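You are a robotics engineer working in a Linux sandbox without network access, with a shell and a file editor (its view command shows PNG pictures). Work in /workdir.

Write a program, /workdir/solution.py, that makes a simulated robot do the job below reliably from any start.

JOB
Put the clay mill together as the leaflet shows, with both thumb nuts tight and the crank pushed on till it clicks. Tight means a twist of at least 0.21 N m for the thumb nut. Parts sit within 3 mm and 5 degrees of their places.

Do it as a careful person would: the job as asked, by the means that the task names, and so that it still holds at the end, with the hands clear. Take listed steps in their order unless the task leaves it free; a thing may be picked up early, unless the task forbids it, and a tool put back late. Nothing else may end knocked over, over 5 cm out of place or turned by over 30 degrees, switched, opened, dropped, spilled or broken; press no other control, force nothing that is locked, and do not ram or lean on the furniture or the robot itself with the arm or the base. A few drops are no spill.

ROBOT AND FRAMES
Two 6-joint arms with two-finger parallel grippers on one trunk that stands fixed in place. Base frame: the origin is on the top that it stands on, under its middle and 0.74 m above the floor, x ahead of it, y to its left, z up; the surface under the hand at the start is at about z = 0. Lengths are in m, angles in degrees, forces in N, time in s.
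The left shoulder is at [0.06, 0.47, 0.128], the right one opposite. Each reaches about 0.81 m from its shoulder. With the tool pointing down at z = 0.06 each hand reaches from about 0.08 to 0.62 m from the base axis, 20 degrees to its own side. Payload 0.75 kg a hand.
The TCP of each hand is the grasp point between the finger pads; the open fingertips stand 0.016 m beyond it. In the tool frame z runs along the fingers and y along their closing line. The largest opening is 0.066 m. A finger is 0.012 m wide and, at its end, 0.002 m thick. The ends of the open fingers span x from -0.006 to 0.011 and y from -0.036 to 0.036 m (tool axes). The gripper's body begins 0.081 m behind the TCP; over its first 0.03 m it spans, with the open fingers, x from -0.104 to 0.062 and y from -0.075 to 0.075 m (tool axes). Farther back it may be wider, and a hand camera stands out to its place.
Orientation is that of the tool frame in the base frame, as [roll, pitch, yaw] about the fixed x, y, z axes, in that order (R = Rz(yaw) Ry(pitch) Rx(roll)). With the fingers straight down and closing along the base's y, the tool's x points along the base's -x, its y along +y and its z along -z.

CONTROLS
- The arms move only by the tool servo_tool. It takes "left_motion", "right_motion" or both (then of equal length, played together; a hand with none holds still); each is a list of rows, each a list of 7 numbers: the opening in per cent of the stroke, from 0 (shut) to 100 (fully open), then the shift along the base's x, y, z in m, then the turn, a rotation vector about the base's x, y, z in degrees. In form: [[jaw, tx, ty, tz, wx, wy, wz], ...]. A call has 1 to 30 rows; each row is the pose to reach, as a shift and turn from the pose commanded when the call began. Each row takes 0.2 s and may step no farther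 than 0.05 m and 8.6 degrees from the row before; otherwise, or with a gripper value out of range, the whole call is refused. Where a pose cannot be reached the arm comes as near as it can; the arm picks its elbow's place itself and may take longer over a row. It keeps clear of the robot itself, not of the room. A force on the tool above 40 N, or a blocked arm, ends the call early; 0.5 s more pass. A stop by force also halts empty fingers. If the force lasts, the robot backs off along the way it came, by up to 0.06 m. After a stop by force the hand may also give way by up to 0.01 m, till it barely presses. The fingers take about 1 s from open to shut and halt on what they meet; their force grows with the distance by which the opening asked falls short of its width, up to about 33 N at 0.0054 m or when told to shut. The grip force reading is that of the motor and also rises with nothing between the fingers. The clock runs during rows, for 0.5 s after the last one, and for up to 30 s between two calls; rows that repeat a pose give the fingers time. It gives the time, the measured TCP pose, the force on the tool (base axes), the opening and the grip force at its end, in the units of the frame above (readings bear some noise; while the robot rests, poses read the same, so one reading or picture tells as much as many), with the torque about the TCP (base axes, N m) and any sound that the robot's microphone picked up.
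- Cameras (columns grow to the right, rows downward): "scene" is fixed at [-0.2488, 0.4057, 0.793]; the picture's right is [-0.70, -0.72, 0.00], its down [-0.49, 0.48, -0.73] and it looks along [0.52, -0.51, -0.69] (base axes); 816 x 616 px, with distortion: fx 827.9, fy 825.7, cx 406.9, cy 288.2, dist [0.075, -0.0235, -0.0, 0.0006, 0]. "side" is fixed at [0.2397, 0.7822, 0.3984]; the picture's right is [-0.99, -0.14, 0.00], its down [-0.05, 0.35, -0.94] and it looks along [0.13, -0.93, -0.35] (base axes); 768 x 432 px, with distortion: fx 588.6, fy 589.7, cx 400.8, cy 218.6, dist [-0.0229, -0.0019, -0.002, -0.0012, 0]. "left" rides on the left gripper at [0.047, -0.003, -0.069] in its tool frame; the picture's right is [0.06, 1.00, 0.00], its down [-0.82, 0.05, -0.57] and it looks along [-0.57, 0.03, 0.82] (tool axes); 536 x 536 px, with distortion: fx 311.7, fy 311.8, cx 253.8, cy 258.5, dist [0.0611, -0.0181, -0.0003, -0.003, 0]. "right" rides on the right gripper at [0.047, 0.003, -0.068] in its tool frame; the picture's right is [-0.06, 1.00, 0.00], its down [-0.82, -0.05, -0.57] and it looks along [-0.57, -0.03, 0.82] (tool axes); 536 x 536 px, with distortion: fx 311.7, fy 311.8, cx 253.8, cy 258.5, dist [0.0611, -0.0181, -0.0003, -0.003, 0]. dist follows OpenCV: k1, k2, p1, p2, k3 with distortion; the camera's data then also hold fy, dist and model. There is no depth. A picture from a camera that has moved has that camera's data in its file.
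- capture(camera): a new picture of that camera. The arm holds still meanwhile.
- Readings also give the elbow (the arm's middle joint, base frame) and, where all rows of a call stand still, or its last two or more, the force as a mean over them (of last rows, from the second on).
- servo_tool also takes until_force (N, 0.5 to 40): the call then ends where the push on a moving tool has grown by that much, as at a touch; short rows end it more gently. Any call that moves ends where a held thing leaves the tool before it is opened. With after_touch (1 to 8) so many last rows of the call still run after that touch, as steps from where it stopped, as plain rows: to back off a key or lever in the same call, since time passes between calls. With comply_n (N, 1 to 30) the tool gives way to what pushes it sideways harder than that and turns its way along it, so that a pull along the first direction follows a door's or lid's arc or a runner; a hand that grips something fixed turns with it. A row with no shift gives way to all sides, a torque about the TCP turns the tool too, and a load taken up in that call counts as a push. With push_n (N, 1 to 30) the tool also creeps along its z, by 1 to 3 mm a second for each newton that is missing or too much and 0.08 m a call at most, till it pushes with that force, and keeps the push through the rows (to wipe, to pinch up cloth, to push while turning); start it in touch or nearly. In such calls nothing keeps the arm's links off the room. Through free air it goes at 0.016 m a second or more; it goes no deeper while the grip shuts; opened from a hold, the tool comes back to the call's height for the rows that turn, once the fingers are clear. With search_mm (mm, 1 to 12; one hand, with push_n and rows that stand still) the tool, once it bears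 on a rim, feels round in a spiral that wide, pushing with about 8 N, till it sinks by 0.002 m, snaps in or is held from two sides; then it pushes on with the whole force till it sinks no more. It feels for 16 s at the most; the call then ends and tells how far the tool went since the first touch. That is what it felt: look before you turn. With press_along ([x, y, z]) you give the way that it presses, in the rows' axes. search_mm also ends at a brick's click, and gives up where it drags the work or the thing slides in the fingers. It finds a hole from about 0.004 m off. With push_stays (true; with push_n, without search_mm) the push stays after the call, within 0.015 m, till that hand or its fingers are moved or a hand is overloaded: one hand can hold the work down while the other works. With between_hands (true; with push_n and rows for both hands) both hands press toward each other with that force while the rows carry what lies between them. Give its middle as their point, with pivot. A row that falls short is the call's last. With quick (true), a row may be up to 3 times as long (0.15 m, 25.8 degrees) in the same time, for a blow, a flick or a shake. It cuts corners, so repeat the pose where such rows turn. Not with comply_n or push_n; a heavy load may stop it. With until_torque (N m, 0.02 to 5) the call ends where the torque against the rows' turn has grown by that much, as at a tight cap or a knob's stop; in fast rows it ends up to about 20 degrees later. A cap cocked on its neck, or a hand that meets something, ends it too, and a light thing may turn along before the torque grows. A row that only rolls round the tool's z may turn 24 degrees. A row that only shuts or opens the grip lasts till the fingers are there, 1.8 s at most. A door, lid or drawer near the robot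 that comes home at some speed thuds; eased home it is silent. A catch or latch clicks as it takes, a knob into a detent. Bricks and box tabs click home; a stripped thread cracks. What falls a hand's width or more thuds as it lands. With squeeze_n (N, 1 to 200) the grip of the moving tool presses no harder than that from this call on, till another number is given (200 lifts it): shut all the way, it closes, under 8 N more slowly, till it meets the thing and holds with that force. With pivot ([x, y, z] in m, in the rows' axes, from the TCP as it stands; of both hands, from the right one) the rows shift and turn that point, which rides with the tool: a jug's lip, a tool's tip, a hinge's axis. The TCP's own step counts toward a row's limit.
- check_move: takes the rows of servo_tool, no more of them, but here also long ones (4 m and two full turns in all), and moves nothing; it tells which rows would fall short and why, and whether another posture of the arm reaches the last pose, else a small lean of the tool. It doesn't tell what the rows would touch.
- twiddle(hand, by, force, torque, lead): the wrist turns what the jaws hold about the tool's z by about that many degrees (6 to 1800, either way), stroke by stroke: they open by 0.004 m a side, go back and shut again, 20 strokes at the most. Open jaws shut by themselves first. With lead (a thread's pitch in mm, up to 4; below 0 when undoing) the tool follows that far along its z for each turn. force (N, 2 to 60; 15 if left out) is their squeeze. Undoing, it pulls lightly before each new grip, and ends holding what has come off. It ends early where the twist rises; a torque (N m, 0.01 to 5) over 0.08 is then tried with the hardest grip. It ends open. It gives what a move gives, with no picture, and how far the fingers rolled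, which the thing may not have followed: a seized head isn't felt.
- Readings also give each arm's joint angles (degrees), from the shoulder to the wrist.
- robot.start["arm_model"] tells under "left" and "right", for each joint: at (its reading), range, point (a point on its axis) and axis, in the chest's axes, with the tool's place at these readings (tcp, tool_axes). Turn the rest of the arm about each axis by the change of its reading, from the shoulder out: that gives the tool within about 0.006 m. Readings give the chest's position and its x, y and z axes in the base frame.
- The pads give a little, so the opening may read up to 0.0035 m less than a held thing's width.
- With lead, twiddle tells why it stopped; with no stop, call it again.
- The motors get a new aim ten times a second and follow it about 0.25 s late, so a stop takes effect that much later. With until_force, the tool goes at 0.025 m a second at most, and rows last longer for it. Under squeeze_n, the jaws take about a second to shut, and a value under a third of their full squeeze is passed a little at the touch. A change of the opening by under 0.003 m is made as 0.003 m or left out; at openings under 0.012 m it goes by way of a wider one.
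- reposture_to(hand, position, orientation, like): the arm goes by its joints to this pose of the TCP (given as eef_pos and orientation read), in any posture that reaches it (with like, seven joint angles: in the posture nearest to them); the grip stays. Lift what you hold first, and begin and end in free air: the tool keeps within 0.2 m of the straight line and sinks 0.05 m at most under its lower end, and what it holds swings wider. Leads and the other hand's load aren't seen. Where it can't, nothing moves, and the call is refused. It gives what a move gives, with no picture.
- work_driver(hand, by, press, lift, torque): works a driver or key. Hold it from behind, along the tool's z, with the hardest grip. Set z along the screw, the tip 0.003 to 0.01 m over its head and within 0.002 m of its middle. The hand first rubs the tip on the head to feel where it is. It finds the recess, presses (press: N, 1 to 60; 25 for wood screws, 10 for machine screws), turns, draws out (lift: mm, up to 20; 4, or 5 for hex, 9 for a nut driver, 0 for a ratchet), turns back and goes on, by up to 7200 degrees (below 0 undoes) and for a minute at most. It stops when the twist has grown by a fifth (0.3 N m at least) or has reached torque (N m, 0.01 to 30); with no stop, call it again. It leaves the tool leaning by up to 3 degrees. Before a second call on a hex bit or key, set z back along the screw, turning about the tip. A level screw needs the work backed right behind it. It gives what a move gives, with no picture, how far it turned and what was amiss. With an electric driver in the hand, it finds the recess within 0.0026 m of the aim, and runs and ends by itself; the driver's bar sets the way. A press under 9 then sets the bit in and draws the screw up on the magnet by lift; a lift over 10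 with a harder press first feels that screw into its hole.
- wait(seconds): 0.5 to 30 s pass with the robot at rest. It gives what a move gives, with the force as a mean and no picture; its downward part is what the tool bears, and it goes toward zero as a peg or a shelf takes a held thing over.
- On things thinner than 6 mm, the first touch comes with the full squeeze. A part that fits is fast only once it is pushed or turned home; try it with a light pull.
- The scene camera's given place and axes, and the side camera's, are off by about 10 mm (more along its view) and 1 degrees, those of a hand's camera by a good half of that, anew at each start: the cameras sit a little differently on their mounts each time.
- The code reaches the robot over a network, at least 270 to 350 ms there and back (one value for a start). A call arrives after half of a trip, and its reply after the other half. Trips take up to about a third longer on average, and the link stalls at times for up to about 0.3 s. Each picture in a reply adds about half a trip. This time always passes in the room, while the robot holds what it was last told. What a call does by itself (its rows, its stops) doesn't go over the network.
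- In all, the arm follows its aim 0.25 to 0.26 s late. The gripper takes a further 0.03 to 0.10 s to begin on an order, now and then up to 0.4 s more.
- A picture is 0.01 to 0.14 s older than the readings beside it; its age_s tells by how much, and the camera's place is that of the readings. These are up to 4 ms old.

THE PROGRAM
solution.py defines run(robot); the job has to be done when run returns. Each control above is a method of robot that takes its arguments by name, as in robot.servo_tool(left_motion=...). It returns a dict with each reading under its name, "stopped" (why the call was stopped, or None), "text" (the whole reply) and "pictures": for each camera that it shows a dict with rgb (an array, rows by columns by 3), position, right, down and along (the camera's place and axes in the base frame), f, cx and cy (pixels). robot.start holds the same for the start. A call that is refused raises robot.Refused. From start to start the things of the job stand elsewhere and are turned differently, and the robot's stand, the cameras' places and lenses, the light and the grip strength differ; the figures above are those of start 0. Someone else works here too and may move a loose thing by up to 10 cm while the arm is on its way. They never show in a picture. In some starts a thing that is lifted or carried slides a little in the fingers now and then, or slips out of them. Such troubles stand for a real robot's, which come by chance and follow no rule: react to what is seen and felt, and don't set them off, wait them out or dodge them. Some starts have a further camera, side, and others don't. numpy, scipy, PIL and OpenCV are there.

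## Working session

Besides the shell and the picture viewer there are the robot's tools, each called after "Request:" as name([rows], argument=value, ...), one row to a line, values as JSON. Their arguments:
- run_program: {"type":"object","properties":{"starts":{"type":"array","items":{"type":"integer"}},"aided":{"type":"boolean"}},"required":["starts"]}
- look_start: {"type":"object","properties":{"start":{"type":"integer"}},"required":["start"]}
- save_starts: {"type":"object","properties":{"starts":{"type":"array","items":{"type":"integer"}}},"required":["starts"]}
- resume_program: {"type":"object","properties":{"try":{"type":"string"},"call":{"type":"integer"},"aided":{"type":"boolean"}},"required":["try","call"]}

Start 0 reads:
time: 0.0
left_eef_pos: [0.2672, 0.1085, 0.286]
left_orientation: [179.3, -0.5, 179.7]
left_contact_force: [0.1, -0.5, -0.9]
left_wrist_torque: [0.0, -0.03, 0.0]
left_gripper_width: 0.0659
left_gripper_force: 0.0
left_joint angles: [60.1, 14.1, 0.0, 60.2, 0.1, 106.6, 59.8]
left_elbow: [0.1251, 0.3561, 0.404]
right_eef_pos: [0.3058, -0.1755, 0.2864]
right_orientation: [-179.3, -0.6, -179.9]
right_contact_force: [0.9, 0.2, 1.0]
right_wrist_torque: [0.0, -0.02, -0.04]
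right_gripper_width: 0.0659
right_gripper_force: 0.0
right_joint angles: [50.1, 6.8, 0.0, 70.2, 0.1, 103.9, 49.9]
right_elbow: [0.121, -0.397, 0.419]
chest position: [0.0, 0.0001, 0.1282]
chest axes: [[1.0, -0.0004, 0.0], [0.0004, 1.0, 0.0], [0.0, 0.0, 1.0]]
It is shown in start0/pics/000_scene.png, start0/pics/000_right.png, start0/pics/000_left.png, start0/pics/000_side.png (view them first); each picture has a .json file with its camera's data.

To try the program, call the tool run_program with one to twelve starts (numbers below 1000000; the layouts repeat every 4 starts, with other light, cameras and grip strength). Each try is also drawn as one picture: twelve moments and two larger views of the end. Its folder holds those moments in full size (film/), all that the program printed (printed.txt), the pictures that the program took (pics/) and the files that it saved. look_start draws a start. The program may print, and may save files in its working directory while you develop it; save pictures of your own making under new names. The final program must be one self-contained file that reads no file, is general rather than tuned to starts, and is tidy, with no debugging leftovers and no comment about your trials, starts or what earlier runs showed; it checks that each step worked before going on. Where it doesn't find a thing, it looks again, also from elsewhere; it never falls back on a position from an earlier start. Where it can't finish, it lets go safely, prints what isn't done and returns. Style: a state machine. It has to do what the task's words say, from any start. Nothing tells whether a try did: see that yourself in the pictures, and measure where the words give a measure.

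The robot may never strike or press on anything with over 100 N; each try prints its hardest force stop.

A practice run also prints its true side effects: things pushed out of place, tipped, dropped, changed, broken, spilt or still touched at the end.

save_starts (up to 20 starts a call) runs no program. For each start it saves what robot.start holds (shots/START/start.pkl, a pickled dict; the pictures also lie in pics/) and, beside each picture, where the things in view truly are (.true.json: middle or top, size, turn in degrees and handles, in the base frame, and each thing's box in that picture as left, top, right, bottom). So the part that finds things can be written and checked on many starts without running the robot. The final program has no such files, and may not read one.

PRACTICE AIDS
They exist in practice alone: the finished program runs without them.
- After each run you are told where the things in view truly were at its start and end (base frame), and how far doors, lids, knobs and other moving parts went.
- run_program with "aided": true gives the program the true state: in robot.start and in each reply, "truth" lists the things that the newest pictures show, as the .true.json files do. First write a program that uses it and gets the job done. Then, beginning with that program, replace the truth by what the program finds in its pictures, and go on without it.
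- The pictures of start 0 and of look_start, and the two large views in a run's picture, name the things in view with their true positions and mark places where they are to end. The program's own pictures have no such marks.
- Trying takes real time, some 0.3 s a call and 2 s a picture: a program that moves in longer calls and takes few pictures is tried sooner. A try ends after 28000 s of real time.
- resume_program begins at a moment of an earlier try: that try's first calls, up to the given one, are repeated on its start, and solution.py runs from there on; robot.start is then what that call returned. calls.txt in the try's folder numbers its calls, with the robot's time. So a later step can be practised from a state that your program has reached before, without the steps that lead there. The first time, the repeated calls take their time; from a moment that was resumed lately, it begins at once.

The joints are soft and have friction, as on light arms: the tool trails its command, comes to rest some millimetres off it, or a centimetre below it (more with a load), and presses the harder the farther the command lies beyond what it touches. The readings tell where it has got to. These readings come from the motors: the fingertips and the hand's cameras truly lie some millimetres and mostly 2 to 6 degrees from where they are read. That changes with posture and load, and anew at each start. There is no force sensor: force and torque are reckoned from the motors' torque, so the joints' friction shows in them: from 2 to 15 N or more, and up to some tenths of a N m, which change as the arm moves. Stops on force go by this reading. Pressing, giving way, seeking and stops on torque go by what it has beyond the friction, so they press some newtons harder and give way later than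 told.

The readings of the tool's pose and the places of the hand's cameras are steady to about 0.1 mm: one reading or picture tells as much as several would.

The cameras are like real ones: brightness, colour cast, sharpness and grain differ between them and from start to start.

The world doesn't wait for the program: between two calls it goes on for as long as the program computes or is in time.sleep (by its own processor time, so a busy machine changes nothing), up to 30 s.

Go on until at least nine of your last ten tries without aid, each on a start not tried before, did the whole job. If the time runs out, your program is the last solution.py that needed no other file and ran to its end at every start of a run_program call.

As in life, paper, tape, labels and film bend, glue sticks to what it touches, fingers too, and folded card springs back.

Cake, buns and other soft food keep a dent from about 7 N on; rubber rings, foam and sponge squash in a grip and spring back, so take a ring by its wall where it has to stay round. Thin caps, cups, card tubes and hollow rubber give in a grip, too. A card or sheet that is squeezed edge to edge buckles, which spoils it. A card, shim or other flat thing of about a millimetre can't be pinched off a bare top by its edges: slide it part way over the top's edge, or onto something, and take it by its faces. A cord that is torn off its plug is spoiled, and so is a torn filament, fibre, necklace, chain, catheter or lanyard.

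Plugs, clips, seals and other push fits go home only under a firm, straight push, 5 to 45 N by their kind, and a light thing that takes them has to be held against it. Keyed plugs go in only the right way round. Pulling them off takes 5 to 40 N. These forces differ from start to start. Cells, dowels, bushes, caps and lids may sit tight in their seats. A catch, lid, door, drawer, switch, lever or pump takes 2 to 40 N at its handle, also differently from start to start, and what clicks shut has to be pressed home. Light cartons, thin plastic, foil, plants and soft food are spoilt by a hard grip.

```bash
cd /workdir; ls -laR . | head -50; nproc; free -g; python3 -c "import cv2, scipy, numpy; print(cv2.__version__, scipy.__version__, numpy.__version__)"; for f in start0/pics/*.json; do echo $f; cat $f; echo; done
```

```text
.:
total 16
drwxr-xr-x  4 agent agent 4096 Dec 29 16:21 .
drwxr-xr-x 22 root  root  4096 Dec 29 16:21 ..
drwxr-xr-x  2 agent agent 4096 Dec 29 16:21 pics
drwxr-xr-x  3 agent agent 4096 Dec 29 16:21 start0

./pics:
total 8
drwxr-xr-x 2 agent agent 4096 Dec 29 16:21 .
drwxr-xr-x 4 agent agent 4096 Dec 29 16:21 ..

./start0:
total 12
drwxr-xr-x 3 agent agent 4096 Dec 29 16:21 .
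drwxr-xr-x 4 agent agent 4096 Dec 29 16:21 ..
drwxr-xr-x 2 agent agent 4096 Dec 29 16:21 pics

./start0/pics:
total 1956
drwxr-xr-x 2 agent agent   4096 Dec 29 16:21 .
drwxr-xr-x 3 agent agent   4096 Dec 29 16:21 ..
-rw-r--r-- 1 agent agent    277 Jan  1  1970 000_left.json
-rw-r--r-- 1 agent agent 413959 Jan  1  1970 000_left.png
-rw-r--r-- 1 agent agent    279 Jan  1  1970 000_right.json
-rw-r--r-- 1 agent agent 388074 Jan  1  1970 000_right.png
-rw-r--r-- 1 agent agent    274 Jan  1  1970 000_scene.json
-rw-r--r-- 1 agent agent 709302 Jan  1  1970 000_scene.png
-rw-r--r-- 1 agent agent    278 Jan  1  1970 000_side.json
-rw-r--r-- 1 agent agent 455548 Jan  1  1970 000_side.png
2
               total        used        free      shared  buff/cache   available
Mem:               3           0           3           0           0           3
Swap:              0           0           0
4.12.0 1.16.1 2.3.5
start0/pics/000_left.json
{"position": [0.2203, 0.1053, 0.3554], "right": [-0.0554, 0.9984, 0.0124], "down": [0.8217, 0.0384, 0.5687], "along": [0.5674, 0.0417, -0.8224], "f": 311.7, "cx": 253.8, "cy": 258.5, "fy": 311.8, "dist": [0.0611, -0.0181, -0.0003, -0.003, 0], "model": "radial", "age_s": 0.044}
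start0/pics/000_right.json
{"position": [0.2597, -0.1719, 0.3555], "right": [0.0568, 0.9984, -0.0129], "down": [0.8228, -0.0395, 0.567], "along": [0.5656, -0.0427, -0.8236], "f": 311.7, "cx": 253.8, "cy": 258.5, "fy": 311.8, "dist": [0.0611, -0.0181, -0.0003, -0.003, 0], "model": "radial", "age_s": 0.033}
start0/pics/000_scene.json
{"position": [-0.2488, 0.4057, 0.793], "right": [-0.6968, -0.7172, 0.0], "down": [-0.4921, 0.4782, -0.7274], "along": [0.5217, -0.5069, -0.6862], "f": 827.9, "cx": 406.9, "cy": 288.2, "fy": 825.7, "dist": [0.075, -0.0235, -0.0, 0.0006, 0], "model": "radial", "age_s": 0.097}
start0/pics/000_side.json
{"position": [0.2397, 0.7822, 0.3984], "right": [-0.9904, -0.1384, 0.0], "down": [-0.049, 0.3505, -0.9353], "along": [0.1295, -0.9263, -0.3539], "f": 588.6, "cx": 400.8, "cy": 218.6, "fy": 589.7, "dist": [-0.0229, -0.0019, -0.002, -0.0012, 0], "model": "radial", "age_s": 0.041}
```

View /workdir/start0/pics/000_scene.png

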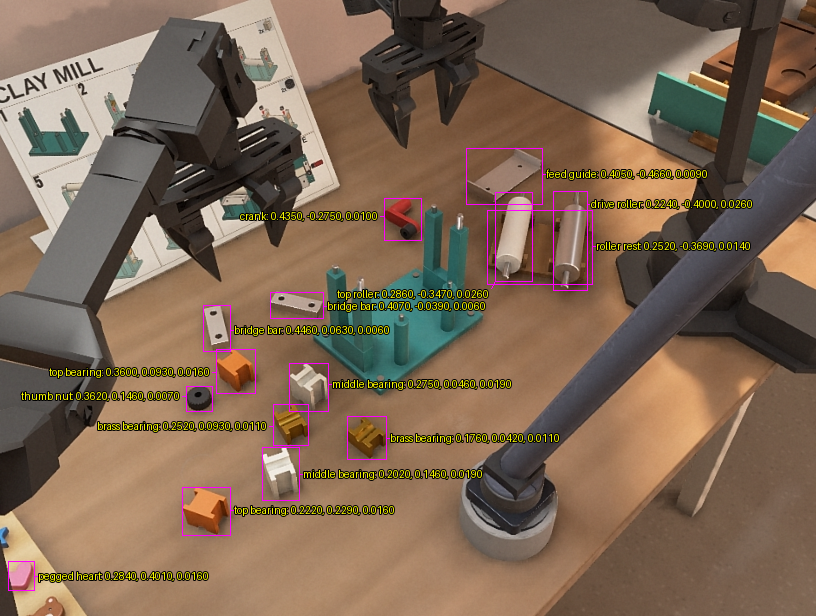

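View /workdir/start0/pics/000_right.png

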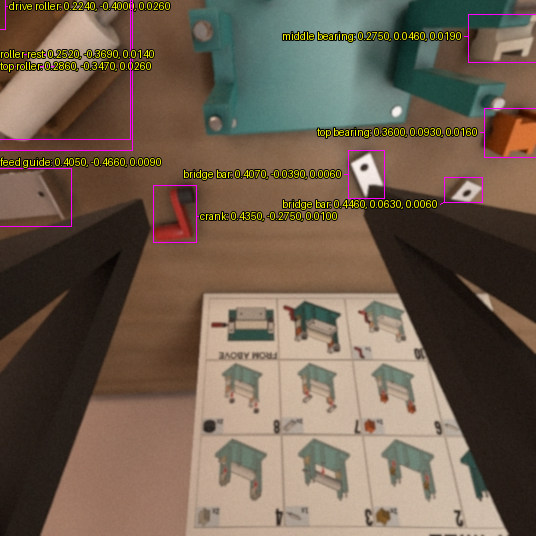

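View /workdir/start0/pics/000_left.png

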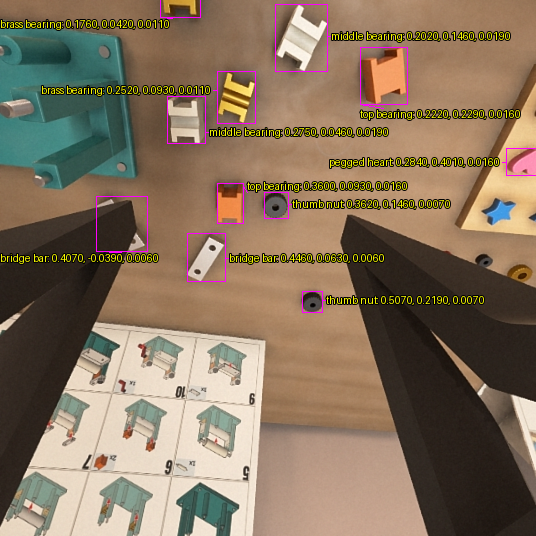

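View /workdir/start0/pics/000_side.png

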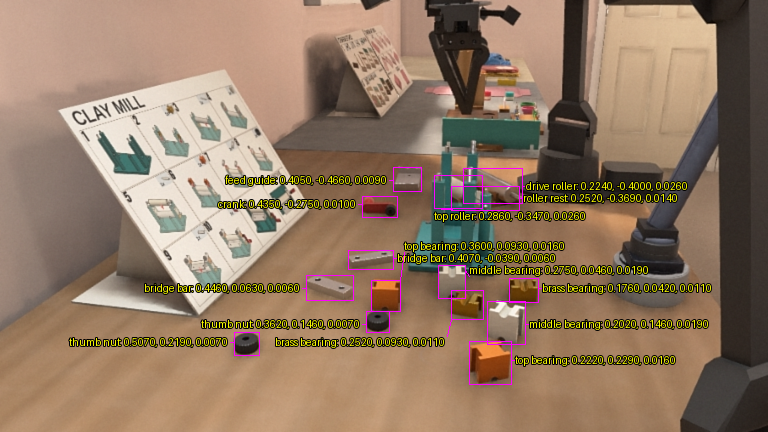

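Request:
save_starts(starts=[0,1,2,3,4,5,6,7])

```text
shots/0: start.pkl, pics/000_scene.true.json, pics/000_right.true.json, pics/000_left.true.json, pics/000_side.true.json
shots/1: start.pkl, pics/000_scene.true.json, pics/000_right.true.json, pics/000_left.true.json, pics/000_side.true.json
shots/2: start.pkl, pics/000_scene.true.json, pics/000_right.true.json, pics/000_left.true.json, pics/000_side.true.json
shots/3: start.pkl, pics/000_scene.true.json, pics/000_right.true.json, pics/000_left.true.json, pics/000_side.true.json
shots/4: start.pkl, pics/000_scene.true.json, pics/000_right.true.json, pics/000_left.true.json, pics/000_side.true.json
shots/5: start.pkl, pics/000_scene.true.json, pics/000_right.true.json, pics/000_left.true.json, pics/000_side.true.json
shots/6: start.pkl, pics/000_scene.true.json, pics/000_right.true.json, pics/000_left.true.json, pics/000_side.true.json
shots/7: start.pkl, pics/000_scene.true.json, pics/000_right.true.json, pics/000_left.true.json, pics/000_side.true.json
```

```bash
cd /workdir; ls shots/0/pics; cat shots/0/pics/000_scene.true.json; python3 -c "
import pickle, pprint
d=pickle.load(open('shots/0/start.pkl','rb'))
for k,v in d.items():
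    if k=='pictures':
        for c,p in v.items():
            print(c,{a:(b if a!='rgb' else b.shape) for a,b in p.items()})
    else: print(k, ':', v)
"
```

```text
000_left.json
000_left.png
000_left.true.json
000_right.json
000_right.png
000_right.true.json
000_scene.json
000_scene.png
000_scene.true.json
000_side.json
000_side.png
000_side.true.json
{"time_s": 0.0, "things": [{"name": "brass bearing", "centre": [0.176, 0.042, 0.011], "size": [0.027, 0.036, 0.022], "yaw": -87.0, "tilt": 0, "foot_top_z": [0.0, 0.022], "box": [347, 416, 386, 459]}, {"name": "middle bearing", "centre": [0.275, 0.046, 0.019], "size": [0.027, 0.036, 0.038], "yaw": -86.0, "tilt": 0, "foot_top_z": [0.0, 0.038], "box": [289, 363, 328, 411]}, {"name": "top bearing", "centre": [0.222, 0.229, 0.016], "size": [0.027, 0.036, 0.032], "yaw": -65.0, "tilt": 0, "foot_top_z": [0.0, 0.032], "box": [182, 487, 230, 535]}, {"name": "bridge bar", "centre": [0.407, -0.039, 0.006], "size": [0.022, 0.068, 0.012], "yaw": -61.0, "tilt": 0, "foot_top_z": [0.0, 0.012], "box": [270, 292, 323, 318]}, {"name": "brass bearing", "centre": [0.252, 0.093, 0.011], "size": [0.027, 0.036, 0.022], "yaw": -103.0, "tilt": 0, "foot_top_z": [0.0, 0.022], "box": [273, 404, 308, 445]}, {"name": "middle bearing", "centre": [0.202, 0.146, 0.019], "size": [0.027, 0.036, 0.038], "yaw": -111.0, "tilt": 0, "foot_top_z": [0.0, 0.038], "box": [262, 447, 299, 500]}, {"name": "top bearing", "centre": [0.36, 0.093, 0.016], "size": [0.027, 0.036, 0.032], "yaw": -87.0, "tilt": 0, "foot_top_z": [0.0, 0.032], "box": [216, 349, 255, 393]}, {"name": "bridge bar", "centre": [0.446, 0.063, 0.006], "size": [0.022, 0.068, 0.012], "yaw": -116.0, "tilt": 0, "foot_top_z": [0.0, 0.012], "box": [203, 305, 230, 351]}, {"name": "drive roller", "centre": [0.224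, -0.4, 0.026], "size": [0.036, 0.036, 0.216], "yaw": 33.0, "tilt": 90, "foot_top_z": [0.007, 0.045], "box": [553, 191, 587, 290]}, {"name": "top roller", "centre": [0.286, -0.347, 0.026], "size": [0.036, 0.036, 0.194], "yaw": -147.0, "tilt": 90, "foot_top_z": [0.007, 0.045], "box": [495, 192, 532, 281]}, {"name": "feed guide", "centre": [0.405, -0.466, 0.009], "size": [0.126, 0.054, 0.018], "yaw": -87.0, "tilt": 0, "foot_top_z": [0.0, 0.018], "box": [466, 148, 542, 204]}, {"name": "thumb nut", "centre": [0.362, 0.146, 0.007], "size": [0.028, 0.028, 0.014], "yaw": -82.0, "tilt": 0, "foot_top_z": [0.0, 0.014], "box": [186, 386, 212, 411]}, {"name": "thumb nut", "centre": [0.507, 0.219, 0.007], "size": [0.028, 0.028, 0.014], "yaw": -103.0, "tilt": 0, "foot_top_z": [0.0, 0.014]}, {"name": "crank", "centre": [0.435, -0.275, 0.01], "size": [0.066, 0.02, 0.062], "yaw": 6.0, "tilt": 90, "foot_top_z": [0.0, 0.02], "box": [384, 198, 421, 240]}, {"name": "roller rest", "centre": [0.252, -0.369, 0.014], "size": [0.11, 0.14, 0.027], "yaw": -57.0, "tilt": 0, "foot_top_z": [0.0, 0.027], "box": [487, 210, 592, 284]}, {"name": "pegged heart", "centre": [0.284, 0.401, 0.016], "size": [0.029, 0.024, 0.017], "yaw": -92.0, "tilt": 0, "foot_top_z": [0.007, 0.024], "box": [8, 561, 34, 590]}]}stopped : None
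text : time: 0.0
left_eef_pos: [0.2672, 0.1085, 0.286]
left_orientation: [179.3, -0.5, 179.7]
left_contact_force: [0.1, -0.5, -0.9]
left_wrist_torque: [0.0, -0.03, 0.0]
left_gripper_width: 0.0659
left_gripper_force: 0.0
left_joint angles: [60.1, 14.1, 0.0, 60.2, 0.1, 106.6, 59.8]
left_elbow: [0.1251, 0.3561, 0.404]
right_eef_pos: [0.3058, -0.1755, 0.2864]
right_orientation: [-179.3, -0.6, -179.9]
right_contact_force: [0.9, 0.2, 1.0]
right_wrist_torque: [0.0, -0.02, -0.04]
right_gripper_width: 0.0659
right_gripper_force: 0.0
right_joint angles: [50.1, 6.8, 0.0, 70.2, 0.1, 103.9, 49.9]
right_elbow: [0.121, -0.397, 0.419]
chest position: [0.0, 0.0001, 0.1282]
chest axes: [[1.0, -0.0004, 0.0], [0.0004, 1.0, 0.0], [0.0, 0.0, 1.0]]
time : 0.0
left_eef_pos : [0.2672, 0.1085, 0.286]
left_orientation : [179.3, -0.5, 179.7]
left_contact_force : [0.1, -0.5, -0.9]
left_wrist_torque : [0.0, -0.03, 0.0]
left_gripper_width : 0.0659
left_gripper_force : 0.0
left_joint angles : [60.1, 14.1, 0.0, 60.2, 0.1, 106.6, 59.8]
left_elbow : [0.1251, 0.3561, 0.404]
right_eef_pos : [0.3058, -0.1755, 0.2864]
right_orientation : [-179.3, -0.6, -179.9]
right_contact_force : [0.9, 0.2, 1.0]
right_wrist_torque : [0.0, -0.02, -0.04]
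right_gripper_width : 0.0659
right_gripper_force : 0.0
right_joint angles : [50.1, 6.8, 0.0, 70.2, 0.1, 103.9, 49.9]
right_elbow : [0.121, -0.397, 0.419]
chest position : [0.0, 0.0001, 0.1282]
chest axes : [[1.0, -0.0004, 0.0], [0.0004, 1.0, 0.0], [0.0, 0.0, 1.0]]
scene {'position': array([-0.2488,  0.4057,  0.793 ]), 'right': array([-0.6968, -0.7172,  0.    ]), 'down': array([-0.4921,  0.4782, -0.7274]), 'along': array([ 0.5217, -0.5069, -0.6862]), 'f': 827.9, 'cx': 406.9, 'cy': 288.2, 'fy': 825.7, 'dist': array([ 0.075 , -0.0235, -0.    ,  0.0006,  0.    ]), 'model': 'radial', 'age_s': 0.097, 'rgb': (616, 816, 3)}
right {'position': array([ 0.2597, -0.1719,  0.3555]), 'right': array([ 0.0568,  0.9984, -0.0129]), 'down': array([ 0.8228, -0.0395,  0.567 ]), 'along': array([ 0.5656, -0.0427, -0.8236]), 'f': 311.7, 'cx': 253.8, 'cy': 258.5, 'fy': 311.8, 'dist': array([ 0.0611, -0.0181, -0.0003, -0.003 ,  0.    ]), 'model': 'radial', 'age_s': 0.033, 'rgb': (536, 536, 3)}
left {'position': array([0.2203, 0.1053, 0.3554]), 'right': array([-0.0554,  0.9984,  0.0124]), 'down': array([0.8217, 0.0384, 0.5687]), 'along': array([ 0.5674,  0.0417, -0.8224]), 'f': 311.7, 'cx': 253.8, 'cy': 258.5, 'fy': 311.8, 'dist': array([ 0.0611, -0.0181, -0.0003, -0.003 ,  0.    ]), 'model': 'radial', 'age_s': 0.044, 'rgb': (536, 536, 3)}
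side {'position': array([0.2397, 0.7822, 0.3984]), 'right': array([-0.9904, -0.1384,  0.    ]), 'down': array([-0.049 ,  0.3505, -0.9353]), 'along': array([ 0.1295, -0.9263, -0.3539]), 'f': 588.6, 'cx': 400.8, 'cy': 218.6, 'fy': 589.7, 'dist': array([-0.0229, -0.0019, -0.002 , -0.0012,  0.    ]), 'model': 'radial', 'age_s': 0.041, 'rgb': (432, 768, 3)}
arm_model : {'left': {'at': [60.13, 14.11, 0.0, 60.15, 0.12, 106.65, 59.83], 'range': [[-175.0, 175.0], [-104.0, 70.0], [0.0, 0.0], [2.0, 178.0], [-175.0, 175.0], [-105.0, 126.0], [-175.0, 175.0]], 'point': [[0.06, 0.47, -0.048], [0.06, 0.47, 0.0], [0.06, 0.47, 0.0], [0.1252, 0.3565, 0.2765], [0.2211, 0.1896, 0.3307], [0.269, 0.1061, 0.3578], [0.268, 0.1074, 0.2531]], 'axis': [[0.0, 0.0, -1.0], [0.8671, 0.4981, 0.0], [0.0, 0.0, 0.0], [0.8671, 0.4981, 0.0], [-0.4794, 0.8346, -0.2712], [0.8674, 0.4976, -0.0019], [0.0096, -0.0128, 0.9999]], 'slides': [False, False, False, False, False, False, False], 'tcp': [0.2672, 0.1087, 0.1581], 'tool_axes': [[-0.9999, 0.0049, 0.0088], [0.005, 0.9999, 0.0127], [-0.0088, 0.0128, -0.9999]]}, 'right': {'at': [50.06, 6.81, 0.0, 70.24, 0.1, 103.89, 49.91], 'range': [[-175.0, 175.0], [-104.0, 70.0], [0.0, 0.0], [2.0, 178.0], [-175.0, 175.0], [-105.0, 126.0], [-175.0, 175.0]], 'point': [[0.06, -0.47, -0.048], [0.06, -0.47, 0.0], [0.06, -0.47, 0.0], [0.1208, -0.3974, 0.2909], [0.2459, -0.2479, 0.3357], [0.3085, -0.1732, 0.3581], [0.3072, -0.1744, 0.2534]], 'axis': [[0.0, 0.0, 1.0], [-0.7668, 0.6419, 0.0], [0.0, 0.0, 0.0], [-0.7668, 0.6419, 0.0], [0.6256, 0.7473, 0.2241], [-0.767, 0.6416, 0.0016], [-0.0118, -0.0116, -0.9999]], 'slides': [False, False, False, False, False, False, False], 'tcp': [0.3062, -0.1755, 0.1584], 'tool_axes': [[-0.9999, -0.0022, 0.011], [-0.0023, 0.9999, -0.0115], [-0.011,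 -0.0115, -0.9999]]}}
```

```bash
cd /workdir; mkdir -p v; python3 -c "
import cv2, numpy as np, json, glob
ims=[cv2.imread(f'shots/{s}/pics/000_scene.png') for s in range(8)]
for i in ims: print(i.shape)
ims=[cv2.resize(i,(816,616)) for i in ims]
cv2.imwrite('v/a.png',np.vstack([np.hstack(ims[:2]),np.hstack(ims[2:4])]))
cv2.imwrite('v/b.png',np.vstack([np.hstack(ims[4:6]),np.hstack(ims[6:8])]))
for s in range(8):
    print('start',s)
    seen={}
    for f in glob.glob(f'shots/{s}/pics/*.true.json'):
        for t in json.load(open(f))['things']:
            seen[(t['name'],tuple(t['centre']))]=t
    for k in sorted(seen):
        t=seen[k]
        print('  ',t['name'],t['centre'],t['size'],t['yaw'],t['tilt'],{a:b for a,b in t.items() if a not in ('name','centre','size','yaw','tilt','box','foot_top_z')})
"
```

```text
(616, 816, 3)
(616, 816, 3)
(616, 816, 3)
(616, 816, 3)
(616, 816, 3)
(616, 816, 3)
(616, 816, 3)
(616, 816, 3)
start 0
   brass bearing [0.176, 0.042, 0.011] [0.027, 0.036, 0.022] -87.0 0 {}
   brass bearing [0.252, 0.093, 0.011] [0.027, 0.036, 0.022] -103.0 0 {}
   bridge bar [0.407, -0.039, 0.006] [0.022, 0.068, 0.012] -61.0 0 {}
   bridge bar [0.446, 0.063, 0.006] [0.022, 0.068, 0.012] -116.0 0 {}
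   crank [0.435, -0.275, 0.01] [0.066, 0.02, 0.062] 6.0 90 {}
   drive roller [0.224, -0.4, 0.026] [0.036, 0.036, 0.216] 33.0 90 {}
   feed guide [0.405, -0.466, 0.009] [0.126, 0.054, 0.018] -87.0 0 {}
   middle bearing [0.202, 0.146, 0.019] [0.027, 0.036, 0.038] -111.0 0 {}
   middle bearing [0.275, 0.046, 0.019] [0.027, 0.036, 0.038] -86.0 0 {}
   pegged heart [0.284, 0.401, 0.016] [0.029, 0.024, 0.017] -92.0 0 {}
   roller rest [0.252, -0.369, 0.014] [0.11, 0.14, 0.027] -57.0 0 {}
   thumb nut [0.362, 0.146, 0.007] [0.028, 0.028, 0.014] -82.0 0 {}
   thumb nut [0.507, 0.219, 0.007] [0.028, 0.028, 0.014] -103.0 0 {}
   top bearing [0.222, 0.229, 0.016] [0.027, 0.036, 0.032] -65.0 0 {}
   top bearing [0.36, 0.093, 0.016] [0.027, 0.036, 0.032] -87.0 0 {}
   top roller [0.286, -0.347, 0.026] [0.036, 0.036, 0.194] -147.0 90 {}
start 1
   brass bearing [0.15, 0.116, 0.011] [0.027, 0.036, 0.022] -64.0 0 {}
   brass bearing [0.279, 0.148, 0.011] [0.027, 0.036, 0.022] -116.0 0 {}
   bridge bar [0.379, 0.242, 0.006] [0.022, 0.068, 0.012] -78.0 0 {}
   bridge bar [0.412, 0.182, 0.006] [0.022, 0.068, 0.012] -65.0 0 {}
   crank [0.436, -0.129, 0.01] [0.066, 0.02, 0.062] -12.0 90 {}
   drive roller [0.199, -0.317, 0.026] [0.036, 0.036, 0.216] -14.0 90 {}
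   feed guide [0.447, -0.34, 0.009] [0.126, 0.054, 0.018] -85.0 0 {}
   header sign [0.225, -0.695, 0.044] [0.26, 0.009, 0.078] 0.0 0 {}
   middle bearing [0.221, 0.222, 0.019] [0.027, 0.036, 0.038] -113.0 0 {}
   middle bearing [0.296, 0.226, 0.019] [0.027, 0.036, 0.038] -101.0 0 {}
   roller rest [0.241, -0.317, 0.014] [0.11, 0.14, 0.027] -104.0 0 {}
   thumb nut [0.345, 0.298, 0.007] [0.028, 0.028, 0.014] -67.0 0 {}
   thumb nut [0.432, 0.317, 0.007] [0.028, 0.028, 0.014] -96.0 0 {}
   top bearing [0.226, 0.311, 0.016] [0.027, 0.036, 0.032] -86.0 0 {}
   top bearing [0.286, 0.373, 0.016] [0.027, 0.036, 0.032] -80.0 0 {}
   top roller [0.281, -0.327, 0.026] [0.036, 0.036, 0.194] 166.0 90 {}
start 2
   brass bearing [0.114, 0.137, 0.011] [0.027, 0.036, 0.022] -129.0 0 {}
   brass bearing [0.192, 0.131, 0.011] [0.027, 0.036, 0.022] -111.0 0 {}
   bridge bar [0.382, 0.236, 0.006] [0.022, 0.068, 0.012] -61.0 0 {}
   bridge bar [0.419, 0.072, 0.006] [0.022, 0.068, 0.012] -55.0 0 {}
   crank [0.501, -0.158, 0.01] [0.066, 0.02, 0.062] 1.0 90 {}
   drive roller [0.119, -0.24, 0.026] [0.036, 0.036, 0.216] 5.0 90 {}
   feed guide [0.44, -0.34, 0.009] [0.126, 0.054, 0.018] -60.0 0 {}
   middle bearing [0.211, 0.235, 0.019] [0.027, 0.036, 0.038] -104.0 0 {}
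   middle bearing [0.307, 0.167, 0.019] [0.027, 0.036, 0.038] -103.0 0 {}
   pegged heart [0.284, 0.501, 0.016] [0.029, 0.024, 0.017] -92.0 0 {}
   pegged star [0.343, 0.501, 0.016] [0.031, 0.029, 0.017] -97.0 0 {}
   thumb nut [0.362, 0.369, 0.007] [0.028, 0.028, 0.014] -123.0 0 {}
   thumb nut [0.46, 0.203, 0.007] [0.028, 0.028, 0.014] -88.0 0 {}
   top bearing [0.165, 0.321, 0.016] [0.027, 0.036, 0.032] -93.0 0 {}
   top bearing [0.296, 0.31, 0.016] [0.027, 0.036, 0.032] -94.0 0 {}
   top roller [0.199, -0.222, 0.026] [0.036, 0.036, 0.194] -175.0 90 {}
start 3
   brass bearing [0.123, 0.081, 0.011] [0.027, 0.036, 0.022] -116.0 0 {}
   brass bearing [0.288, 0.176, 0.011] [0.027, 0.036, 0.022] -85.0 0 {}
   bridge bar [0.364, 0.188, 0.006] [0.022, 0.068, 0.012] -66.0 0 {}
   bridge bar [0.404, 0.266, 0.006] [0.022, 0.068, 0.012] -99.0 0 {}
   crank [0.454, -0.153, 0.01] [0.066, 0.02, 0.062] 20.0 90 {}
   drive roller [0.246, -0.313, 0.026] [0.036, 0.036, 0.216] 1.0 90 {}
   feed guide [0.401, -0.322, 0.009] [0.126, 0.054, 0.018] -89.0 0 {}
   middle bearing [0.22, 0.206, 0.019] [0.027, 0.036, 0.038] -116.0 0 {}
   middle bearing [0.304, 0.248, 0.019] [0.027, 0.036, 0.038] -115.0 0 {}
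   pegged star [0.343, 0.501, 0.016] [0.031, 0.029, 0.017] -97.0 0 {}
   roller rest [0.286, -0.302, 0.014] [0.11, 0.14, 0.027] -89.0 0 {}
   thumb nut [0.459, 0.193, 0.007] [0.028, 0.028, 0.014] -81.0 0 {}
   thumb nut [0.474, 0.25, 0.007] [0.028, 0.028, 0.014] -59.0 0 {}
   top bearing [0.154, 0.226, 0.016] [0.027, 0.036, 0.032] -86.0 0 {}
   top bearing [0.243, 0.343, 0.016] [0.027, 0.036, 0.032] -102.0 0 {}
   top roller [0.327, -0.302, 0.026] [0.036, 0.036, 0.194] -179.0 90 {}
start 4
   brass bearing [0.176, 0.042, 0.011] [0.027, 0.036, 0.022] -87.0 0 {}
   brass bearing [0.252, 0.093, 0.011] [0.027, 0.036, 0.022] -103.0 0 {}
   bridge bar [0.407, -0.039, 0.006] [0.022, 0.068, 0.012] -61.0 0 {}
   bridge bar [0.446, 0.063, 0.006] [0.022, 0.068, 0.012] -116.0 0 {}
   crank [0.435, -0.275, 0.01] [0.066, 0.02, 0.062] 6.0 90 {}
   drive roller [0.224, -0.4, 0.026] [0.036, 0.036, 0.216] 33.0 90 {}
   feed guide [0.405, -0.466, 0.009] [0.126, 0.054, 0.018] -87.0 0 {}
   middle bearing [0.202, 0.146, 0.019] [0.027, 0.036, 0.038] -111.0 0 {}
   middle bearing [0.275, 0.046, 0.019] [0.027, 0.036, 0.038] -86.0 0 {}
   pegged star [0.343, 0.401, 0.016] [0.031, 0.029, 0.017] -97.0 0 {}
   roller rest [0.252, -0.369, 0.014] [0.11, 0.14, 0.027] -57.0 0 {}
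   thumb nut [0.362, 0.146, 0.007] [0.028, 0.028, 0.014] -82.0 0 {}
   thumb nut [0.507, 0.219, 0.007] [0.028, 0.028, 0.014] -103.0 0 {}
   top bearing [0.222, 0.229, 0.016] [0.027, 0.036, 0.032] -65.0 0 {}
   top bearing [0.36, 0.093, 0.016] [0.027, 0.036, 0.032] -87.0 0 {}
   top roller [0.286, -0.347, 0.026] [0.036, 0.036, 0.194] -147.0 90 {}
start 5
   brass bearing [0.15, 0.116, 0.011] [0.027, 0.036, 0.022] -64.0 0 {}
   brass bearing [0.279, 0.148, 0.011] [0.027, 0.036, 0.022] -116.0 0 {}
   bridge bar [0.379, 0.242, 0.006] [0.022, 0.068, 0.012] -78.0 0 {}
   bridge bar [0.412, 0.182, 0.006] [0.022, 0.068, 0.012] -65.0 0 {}
   crank [0.436, -0.129, 0.01] [0.066, 0.02, 0.062] -12.0 90 {}
   drive roller [0.199, -0.317, 0.026] [0.036, 0.036, 0.216] -14.0 90 {}
   feed guide [0.447, -0.34, 0.009] [0.126, 0.054, 0.018] -85.0 0 {}
   header sign [0.225, -0.695, 0.044] [0.26, 0.009, 0.078] 0.0 0 {}
   middle bearing [0.221, 0.222, 0.019] [0.027, 0.036, 0.038] -113.0 0 {}
   middle bearing [0.296, 0.226, 0.019] [0.027, 0.036, 0.038] -101.0 0 {}
   roller rest [0.241, -0.317, 0.014] [0.11, 0.14, 0.027] -104.0 0 {}
   thumb nut [0.345, 0.298, 0.007] [0.028, 0.028, 0.014] -67.0 0 {}
   thumb nut [0.432, 0.317, 0.007] [0.028, 0.028, 0.014] -96.0 0 {}
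   top bearing [0.226, 0.311, 0.016] [0.027, 0.036, 0.032] -86.0 0 {}
   top bearing [0.286, 0.373, 0.016] [0.027, 0.036, 0.032] -80.0 0 {}
   top roller [0.281, -0.327, 0.026] [0.036, 0.036, 0.194] 166.0 90 {}
start 6
   brass bearing [0.114, 0.137, 0.011] [0.027, 0.036, 0.022] -129.0 0 {}
   brass bearing [0.192, 0.131, 0.011] [0.027, 0.036, 0.022] -111.0 0 {}
   bridge bar [0.382, 0.236, 0.006] [0.022, 0.068, 0.012] -61.0 0 {}
   bridge bar [0.419, 0.072, 0.006] [0.022, 0.068, 0.012] -55.0 0 {}
   crank [0.501, -0.158, 0.01] [0.066, 0.02, 0.062] 1.0 90 {}
   drive roller [0.119, -0.24, 0.026] [0.036, 0.036, 0.216] 5.0 90 {}
   feed guide [0.44, -0.34, 0.009] [0.126, 0.054, 0.018] -60.0 0 {}
   middle bearing [0.211, 0.235, 0.019] [0.027, 0.036, 0.038] -104.0 0 {}
   middle bearing [0.307, 0.167, 0.019] [0.027, 0.036, 0.038] -103.0 0 {}
   pegged heart [0.284, 0.501, 0.016] [0.029, 0.024, 0.017] -92.0 0 {}
   pegged star [0.343, 0.501, 0.016] [0.031, 0.029, 0.017] -97.0 0 {}
   thumb nut [0.362, 0.369, 0.007] [0.028, 0.028, 0.014] -123.0 0 {}
   thumb nut [0.46, 0.203, 0.007] [0.028, 0.028, 0.014] -88.0 0 {}
   top bearing [0.165, 0.321, 0.016] [0.027, 0.036, 0.032] -93.0 0 {}
   top bearing [0.296, 0.31, 0.016] [0.027, 0.036, 0.032] -94.0 0 {}
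   top roller [0.199, -0.222, 0.026] [0.036, 0.036, 0.194] -175.0 90 {}
start 7
   brass bearing [0.123, 0.081, 0.011] [0.027, 0.036, 0.022] -116.0 0 {}
   brass bearing [0.288, 0.176, 0.011] [0.027, 0.036, 0.022] -85.0 0 {}
   bridge bar [0.364, 0.188, 0.006] [0.022, 0.068, 0.012] -66.0 0 {}
   bridge bar [0.404, 0.266, 0.006] [0.022, 0.068, 0.012] -99.0 0 {}
   crank [0.454, -0.153, 0.01] [0.066, 0.02, 0.062] 20.0 90 {}
   drive roller [0.246, -0.313, 0.026] [0.036, 0.036, 0.216] 1.0 90 {}
   feed guide [0.401, -0.322, 0.009] [0.126, 0.054, 0.018] -89.0 0 {}
   middle bearing [0.22, 0.206, 0.019] [0.027, 0.036, 0.038] -116.0 0 {}
   middle bearing [0.304, 0.248, 0.019] [0.027, 0.036, 0.038] -115.0 0 {}
   pegged heart [0.284, 0.501, 0.016] [0.029, 0.024, 0.017] -92.0 0 {}
   pegged star [0.343, 0.501, 0.016] [0.031, 0.029, 0.017] -97.0 0 {}
   thumb nut [0.459, 0.193, 0.007] [0.028, 0.028, 0.014] -81.0 0 {}
   thumb nut [0.474, 0.25, 0.007] [0.028, 0.028, 0.014] -59.0 0 {}
   top bearing [0.154, 0.226, 0.016] [0.027, 0.036, 0.032] -86.0 0 {}
   top bearing [0.243, 0.343, 0.016] [0.027, 0.036, 0.032] -102.0 0 {}
   top roller [0.327, -0.302, 0.026] [0.036, 0.036, 0.194] -179.0 90 {}
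```

View /workdir/v/a.png

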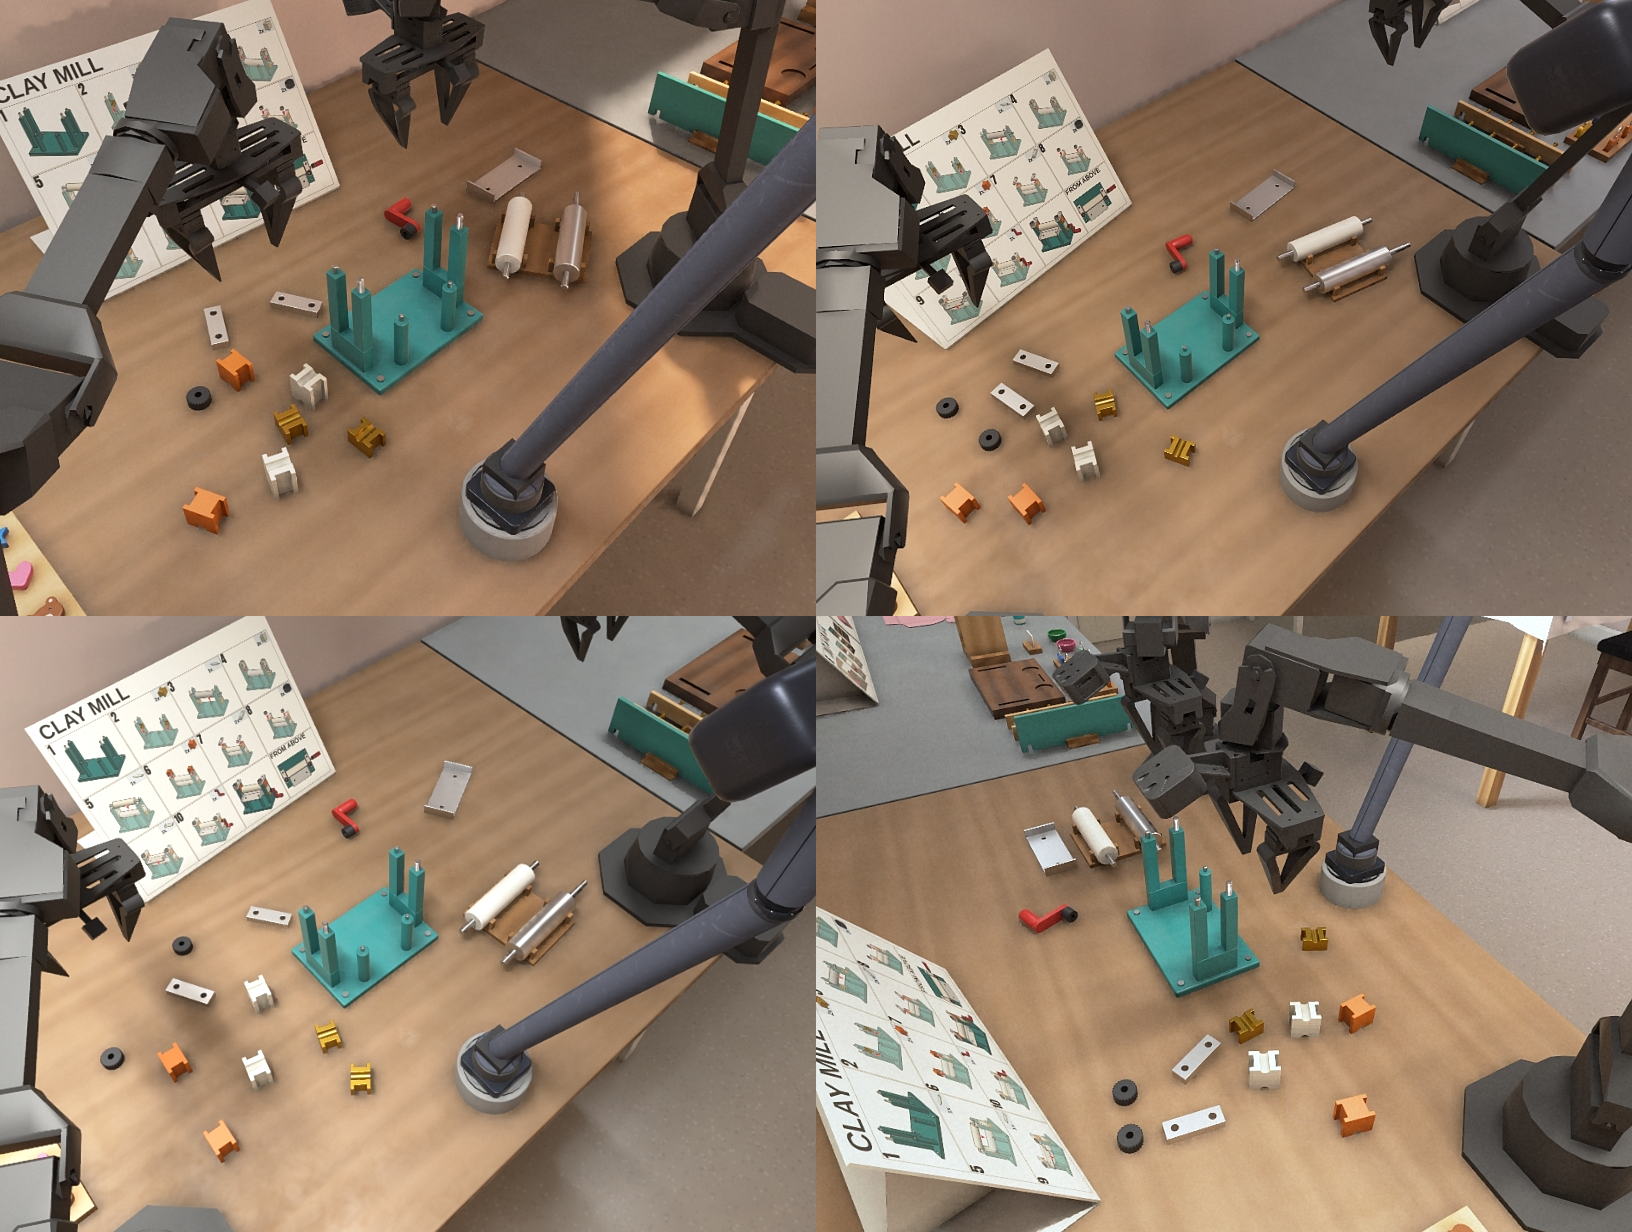

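View /workdir/v/b.png

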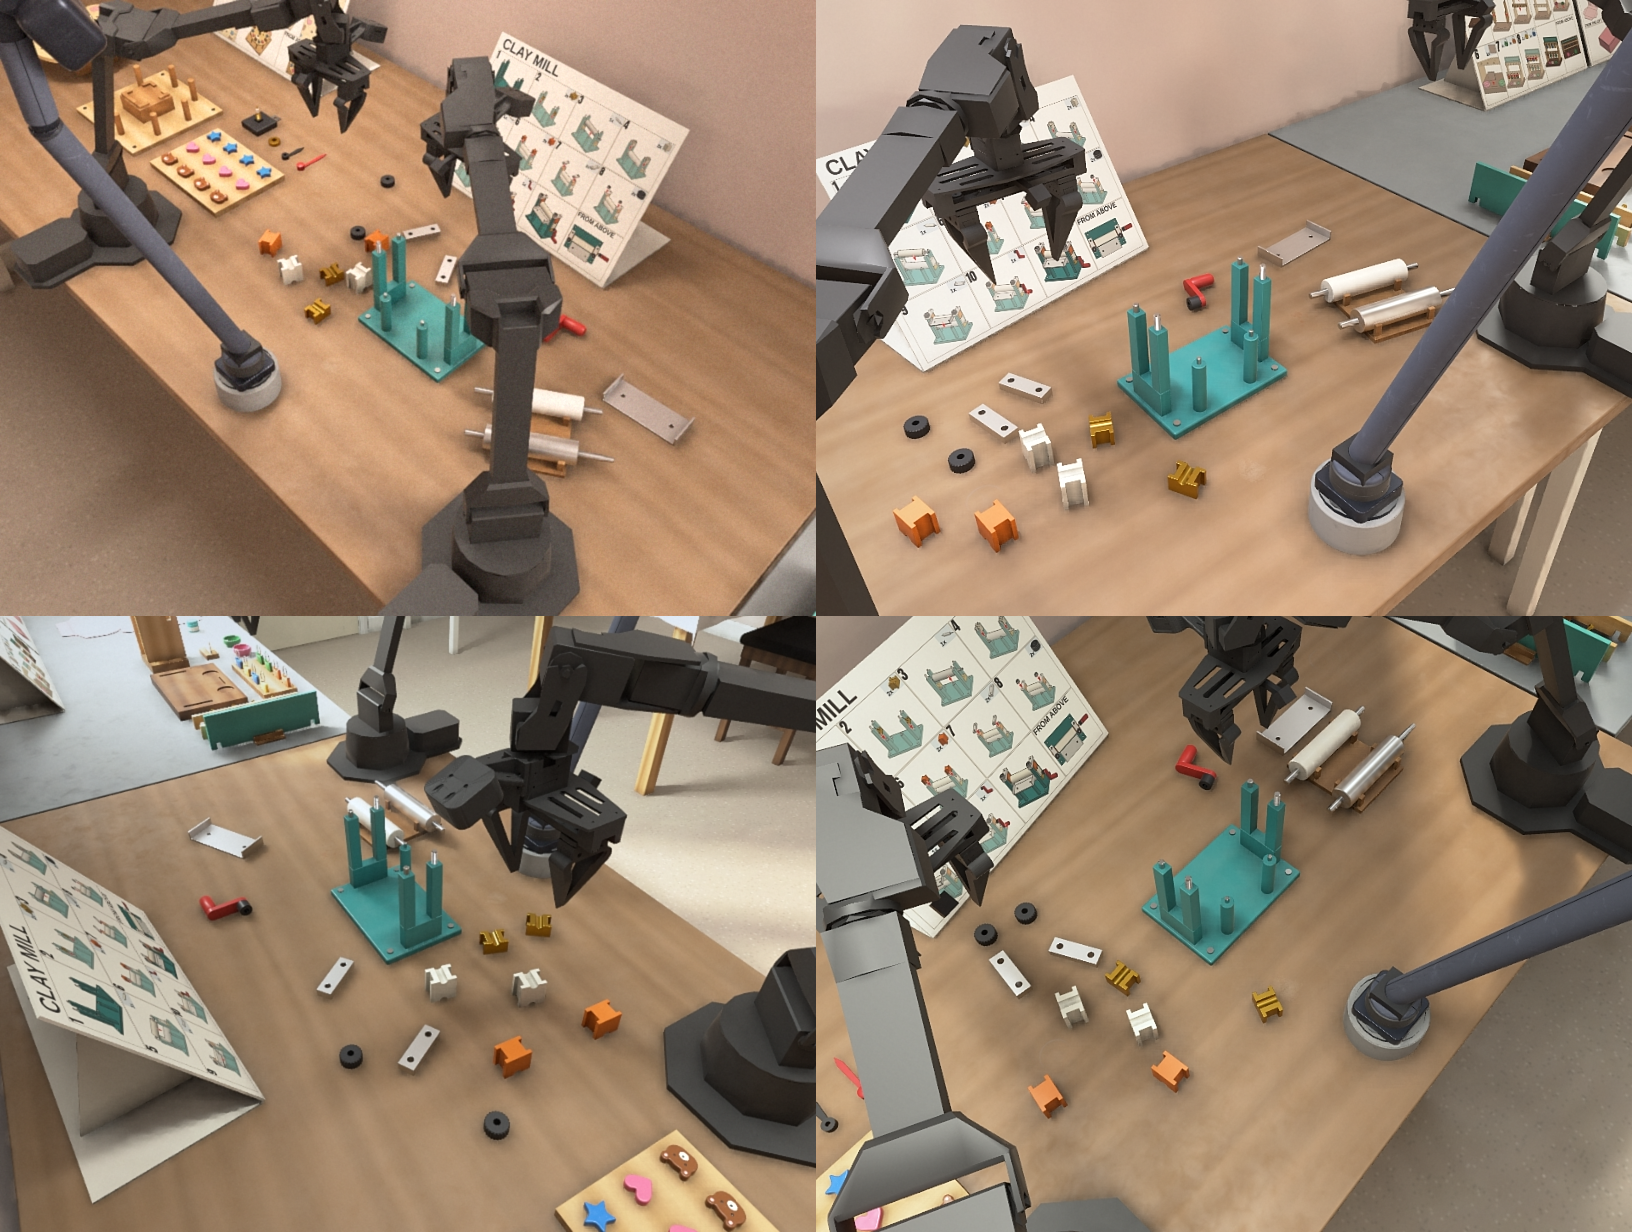

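```bash
cd /workdir; cat > geo.py <<'E'
import numpy as np, cv2, json, pickle
def cam(path):
    c=json.load(open(path)); return c
def KD(c):
    return np.array([[c['f'],0,c['cx']],[0,c.get('fy',c['f']),c['cy']],[0,0,1.]]), np.array(c.get('dist',[0]*5),float)
def ray(c,uv):
    K,D=KD(c)
    p=cv2.undistortPoints(np.array(uv,float).reshape(-1,1,2),K,D).reshape(-1,2)
    R=np.array([c['right'],c['down'],c['along']],float)
    d=np.c_[p,np.ones(len(p))]@R
    return np.array(c['position'],float), d/np.linalg.norm(d,axis=1,keepdims=True)
def onz(c,uv,z=0):
    o,d=ray(c,uv); return o+d*((z-o[2])/d[:,2])[:,None]
def tri(obs):
    A=np.zeros((3,3));b=np.zeros(3)
    for c,uv in obs:
        o,d=ray(c,[uv]);d=d[0];M=np.eye(3)-np.outer(d,d);A+=M;b+=M@o
    return np.linalg.solve(A,b)
E
python3 -c "
from geo import *
np.set_printoptions(precision=4,suppress=True)
s=cam('shots/0/pics/000_scene.json');d=cam('shots/0/pics/000_side.json');r=cam('shots/0/pics/000_right.json');l=cam('shots/0/pics/000_left.json')
print(onz(d,[(196,315),(305,218)]),onz(r,[(203,294)]),onz(l,[(265,340)]))
print(tri([(s,(276,0)),(d,(225,69))]))
print('posts', [tri([(s,a),(d,b)]) for a,b in [((337,268),(440,173)),((361,280),(466,175))]])
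print(onz(s,[(314,340),(381,394),(482,319)]))
"
python3 -c "
import cv2
for n,(s,c) in enumerate([(2,'scene'),(0,'side')]):
    im=cv2.imread(f'/workdir/shots/{s}/pics/000_{c}.png')
    im=im[0:330,0:350]
    cv2.imwrite(f'/workdir/v/l{n}.png',cv2.resize(im,None,fx=4,fy=4,interpolation=cv2.INTER_CUBIC))
"
```

```text
[[ 0.6063  0.1382  0.    ]
 [ 0.5678 -0.2382  0.    ]] [[ 0.5648 -0.2701  0.    ]] [[0.6314 0.1515 0.    ]]
[ 0.7102 -0.2644  0.2728]
posts [array([ 0.2991, -0.0197,  0.1676]), array([ 0.264 , -0.0251,  0.1662])]
[[ 0.3678 -0.024   0.    ]
 [ 0.2402 -0.025  -0.    ]
 [ 0.2406 -0.2103  0.    ]]
```

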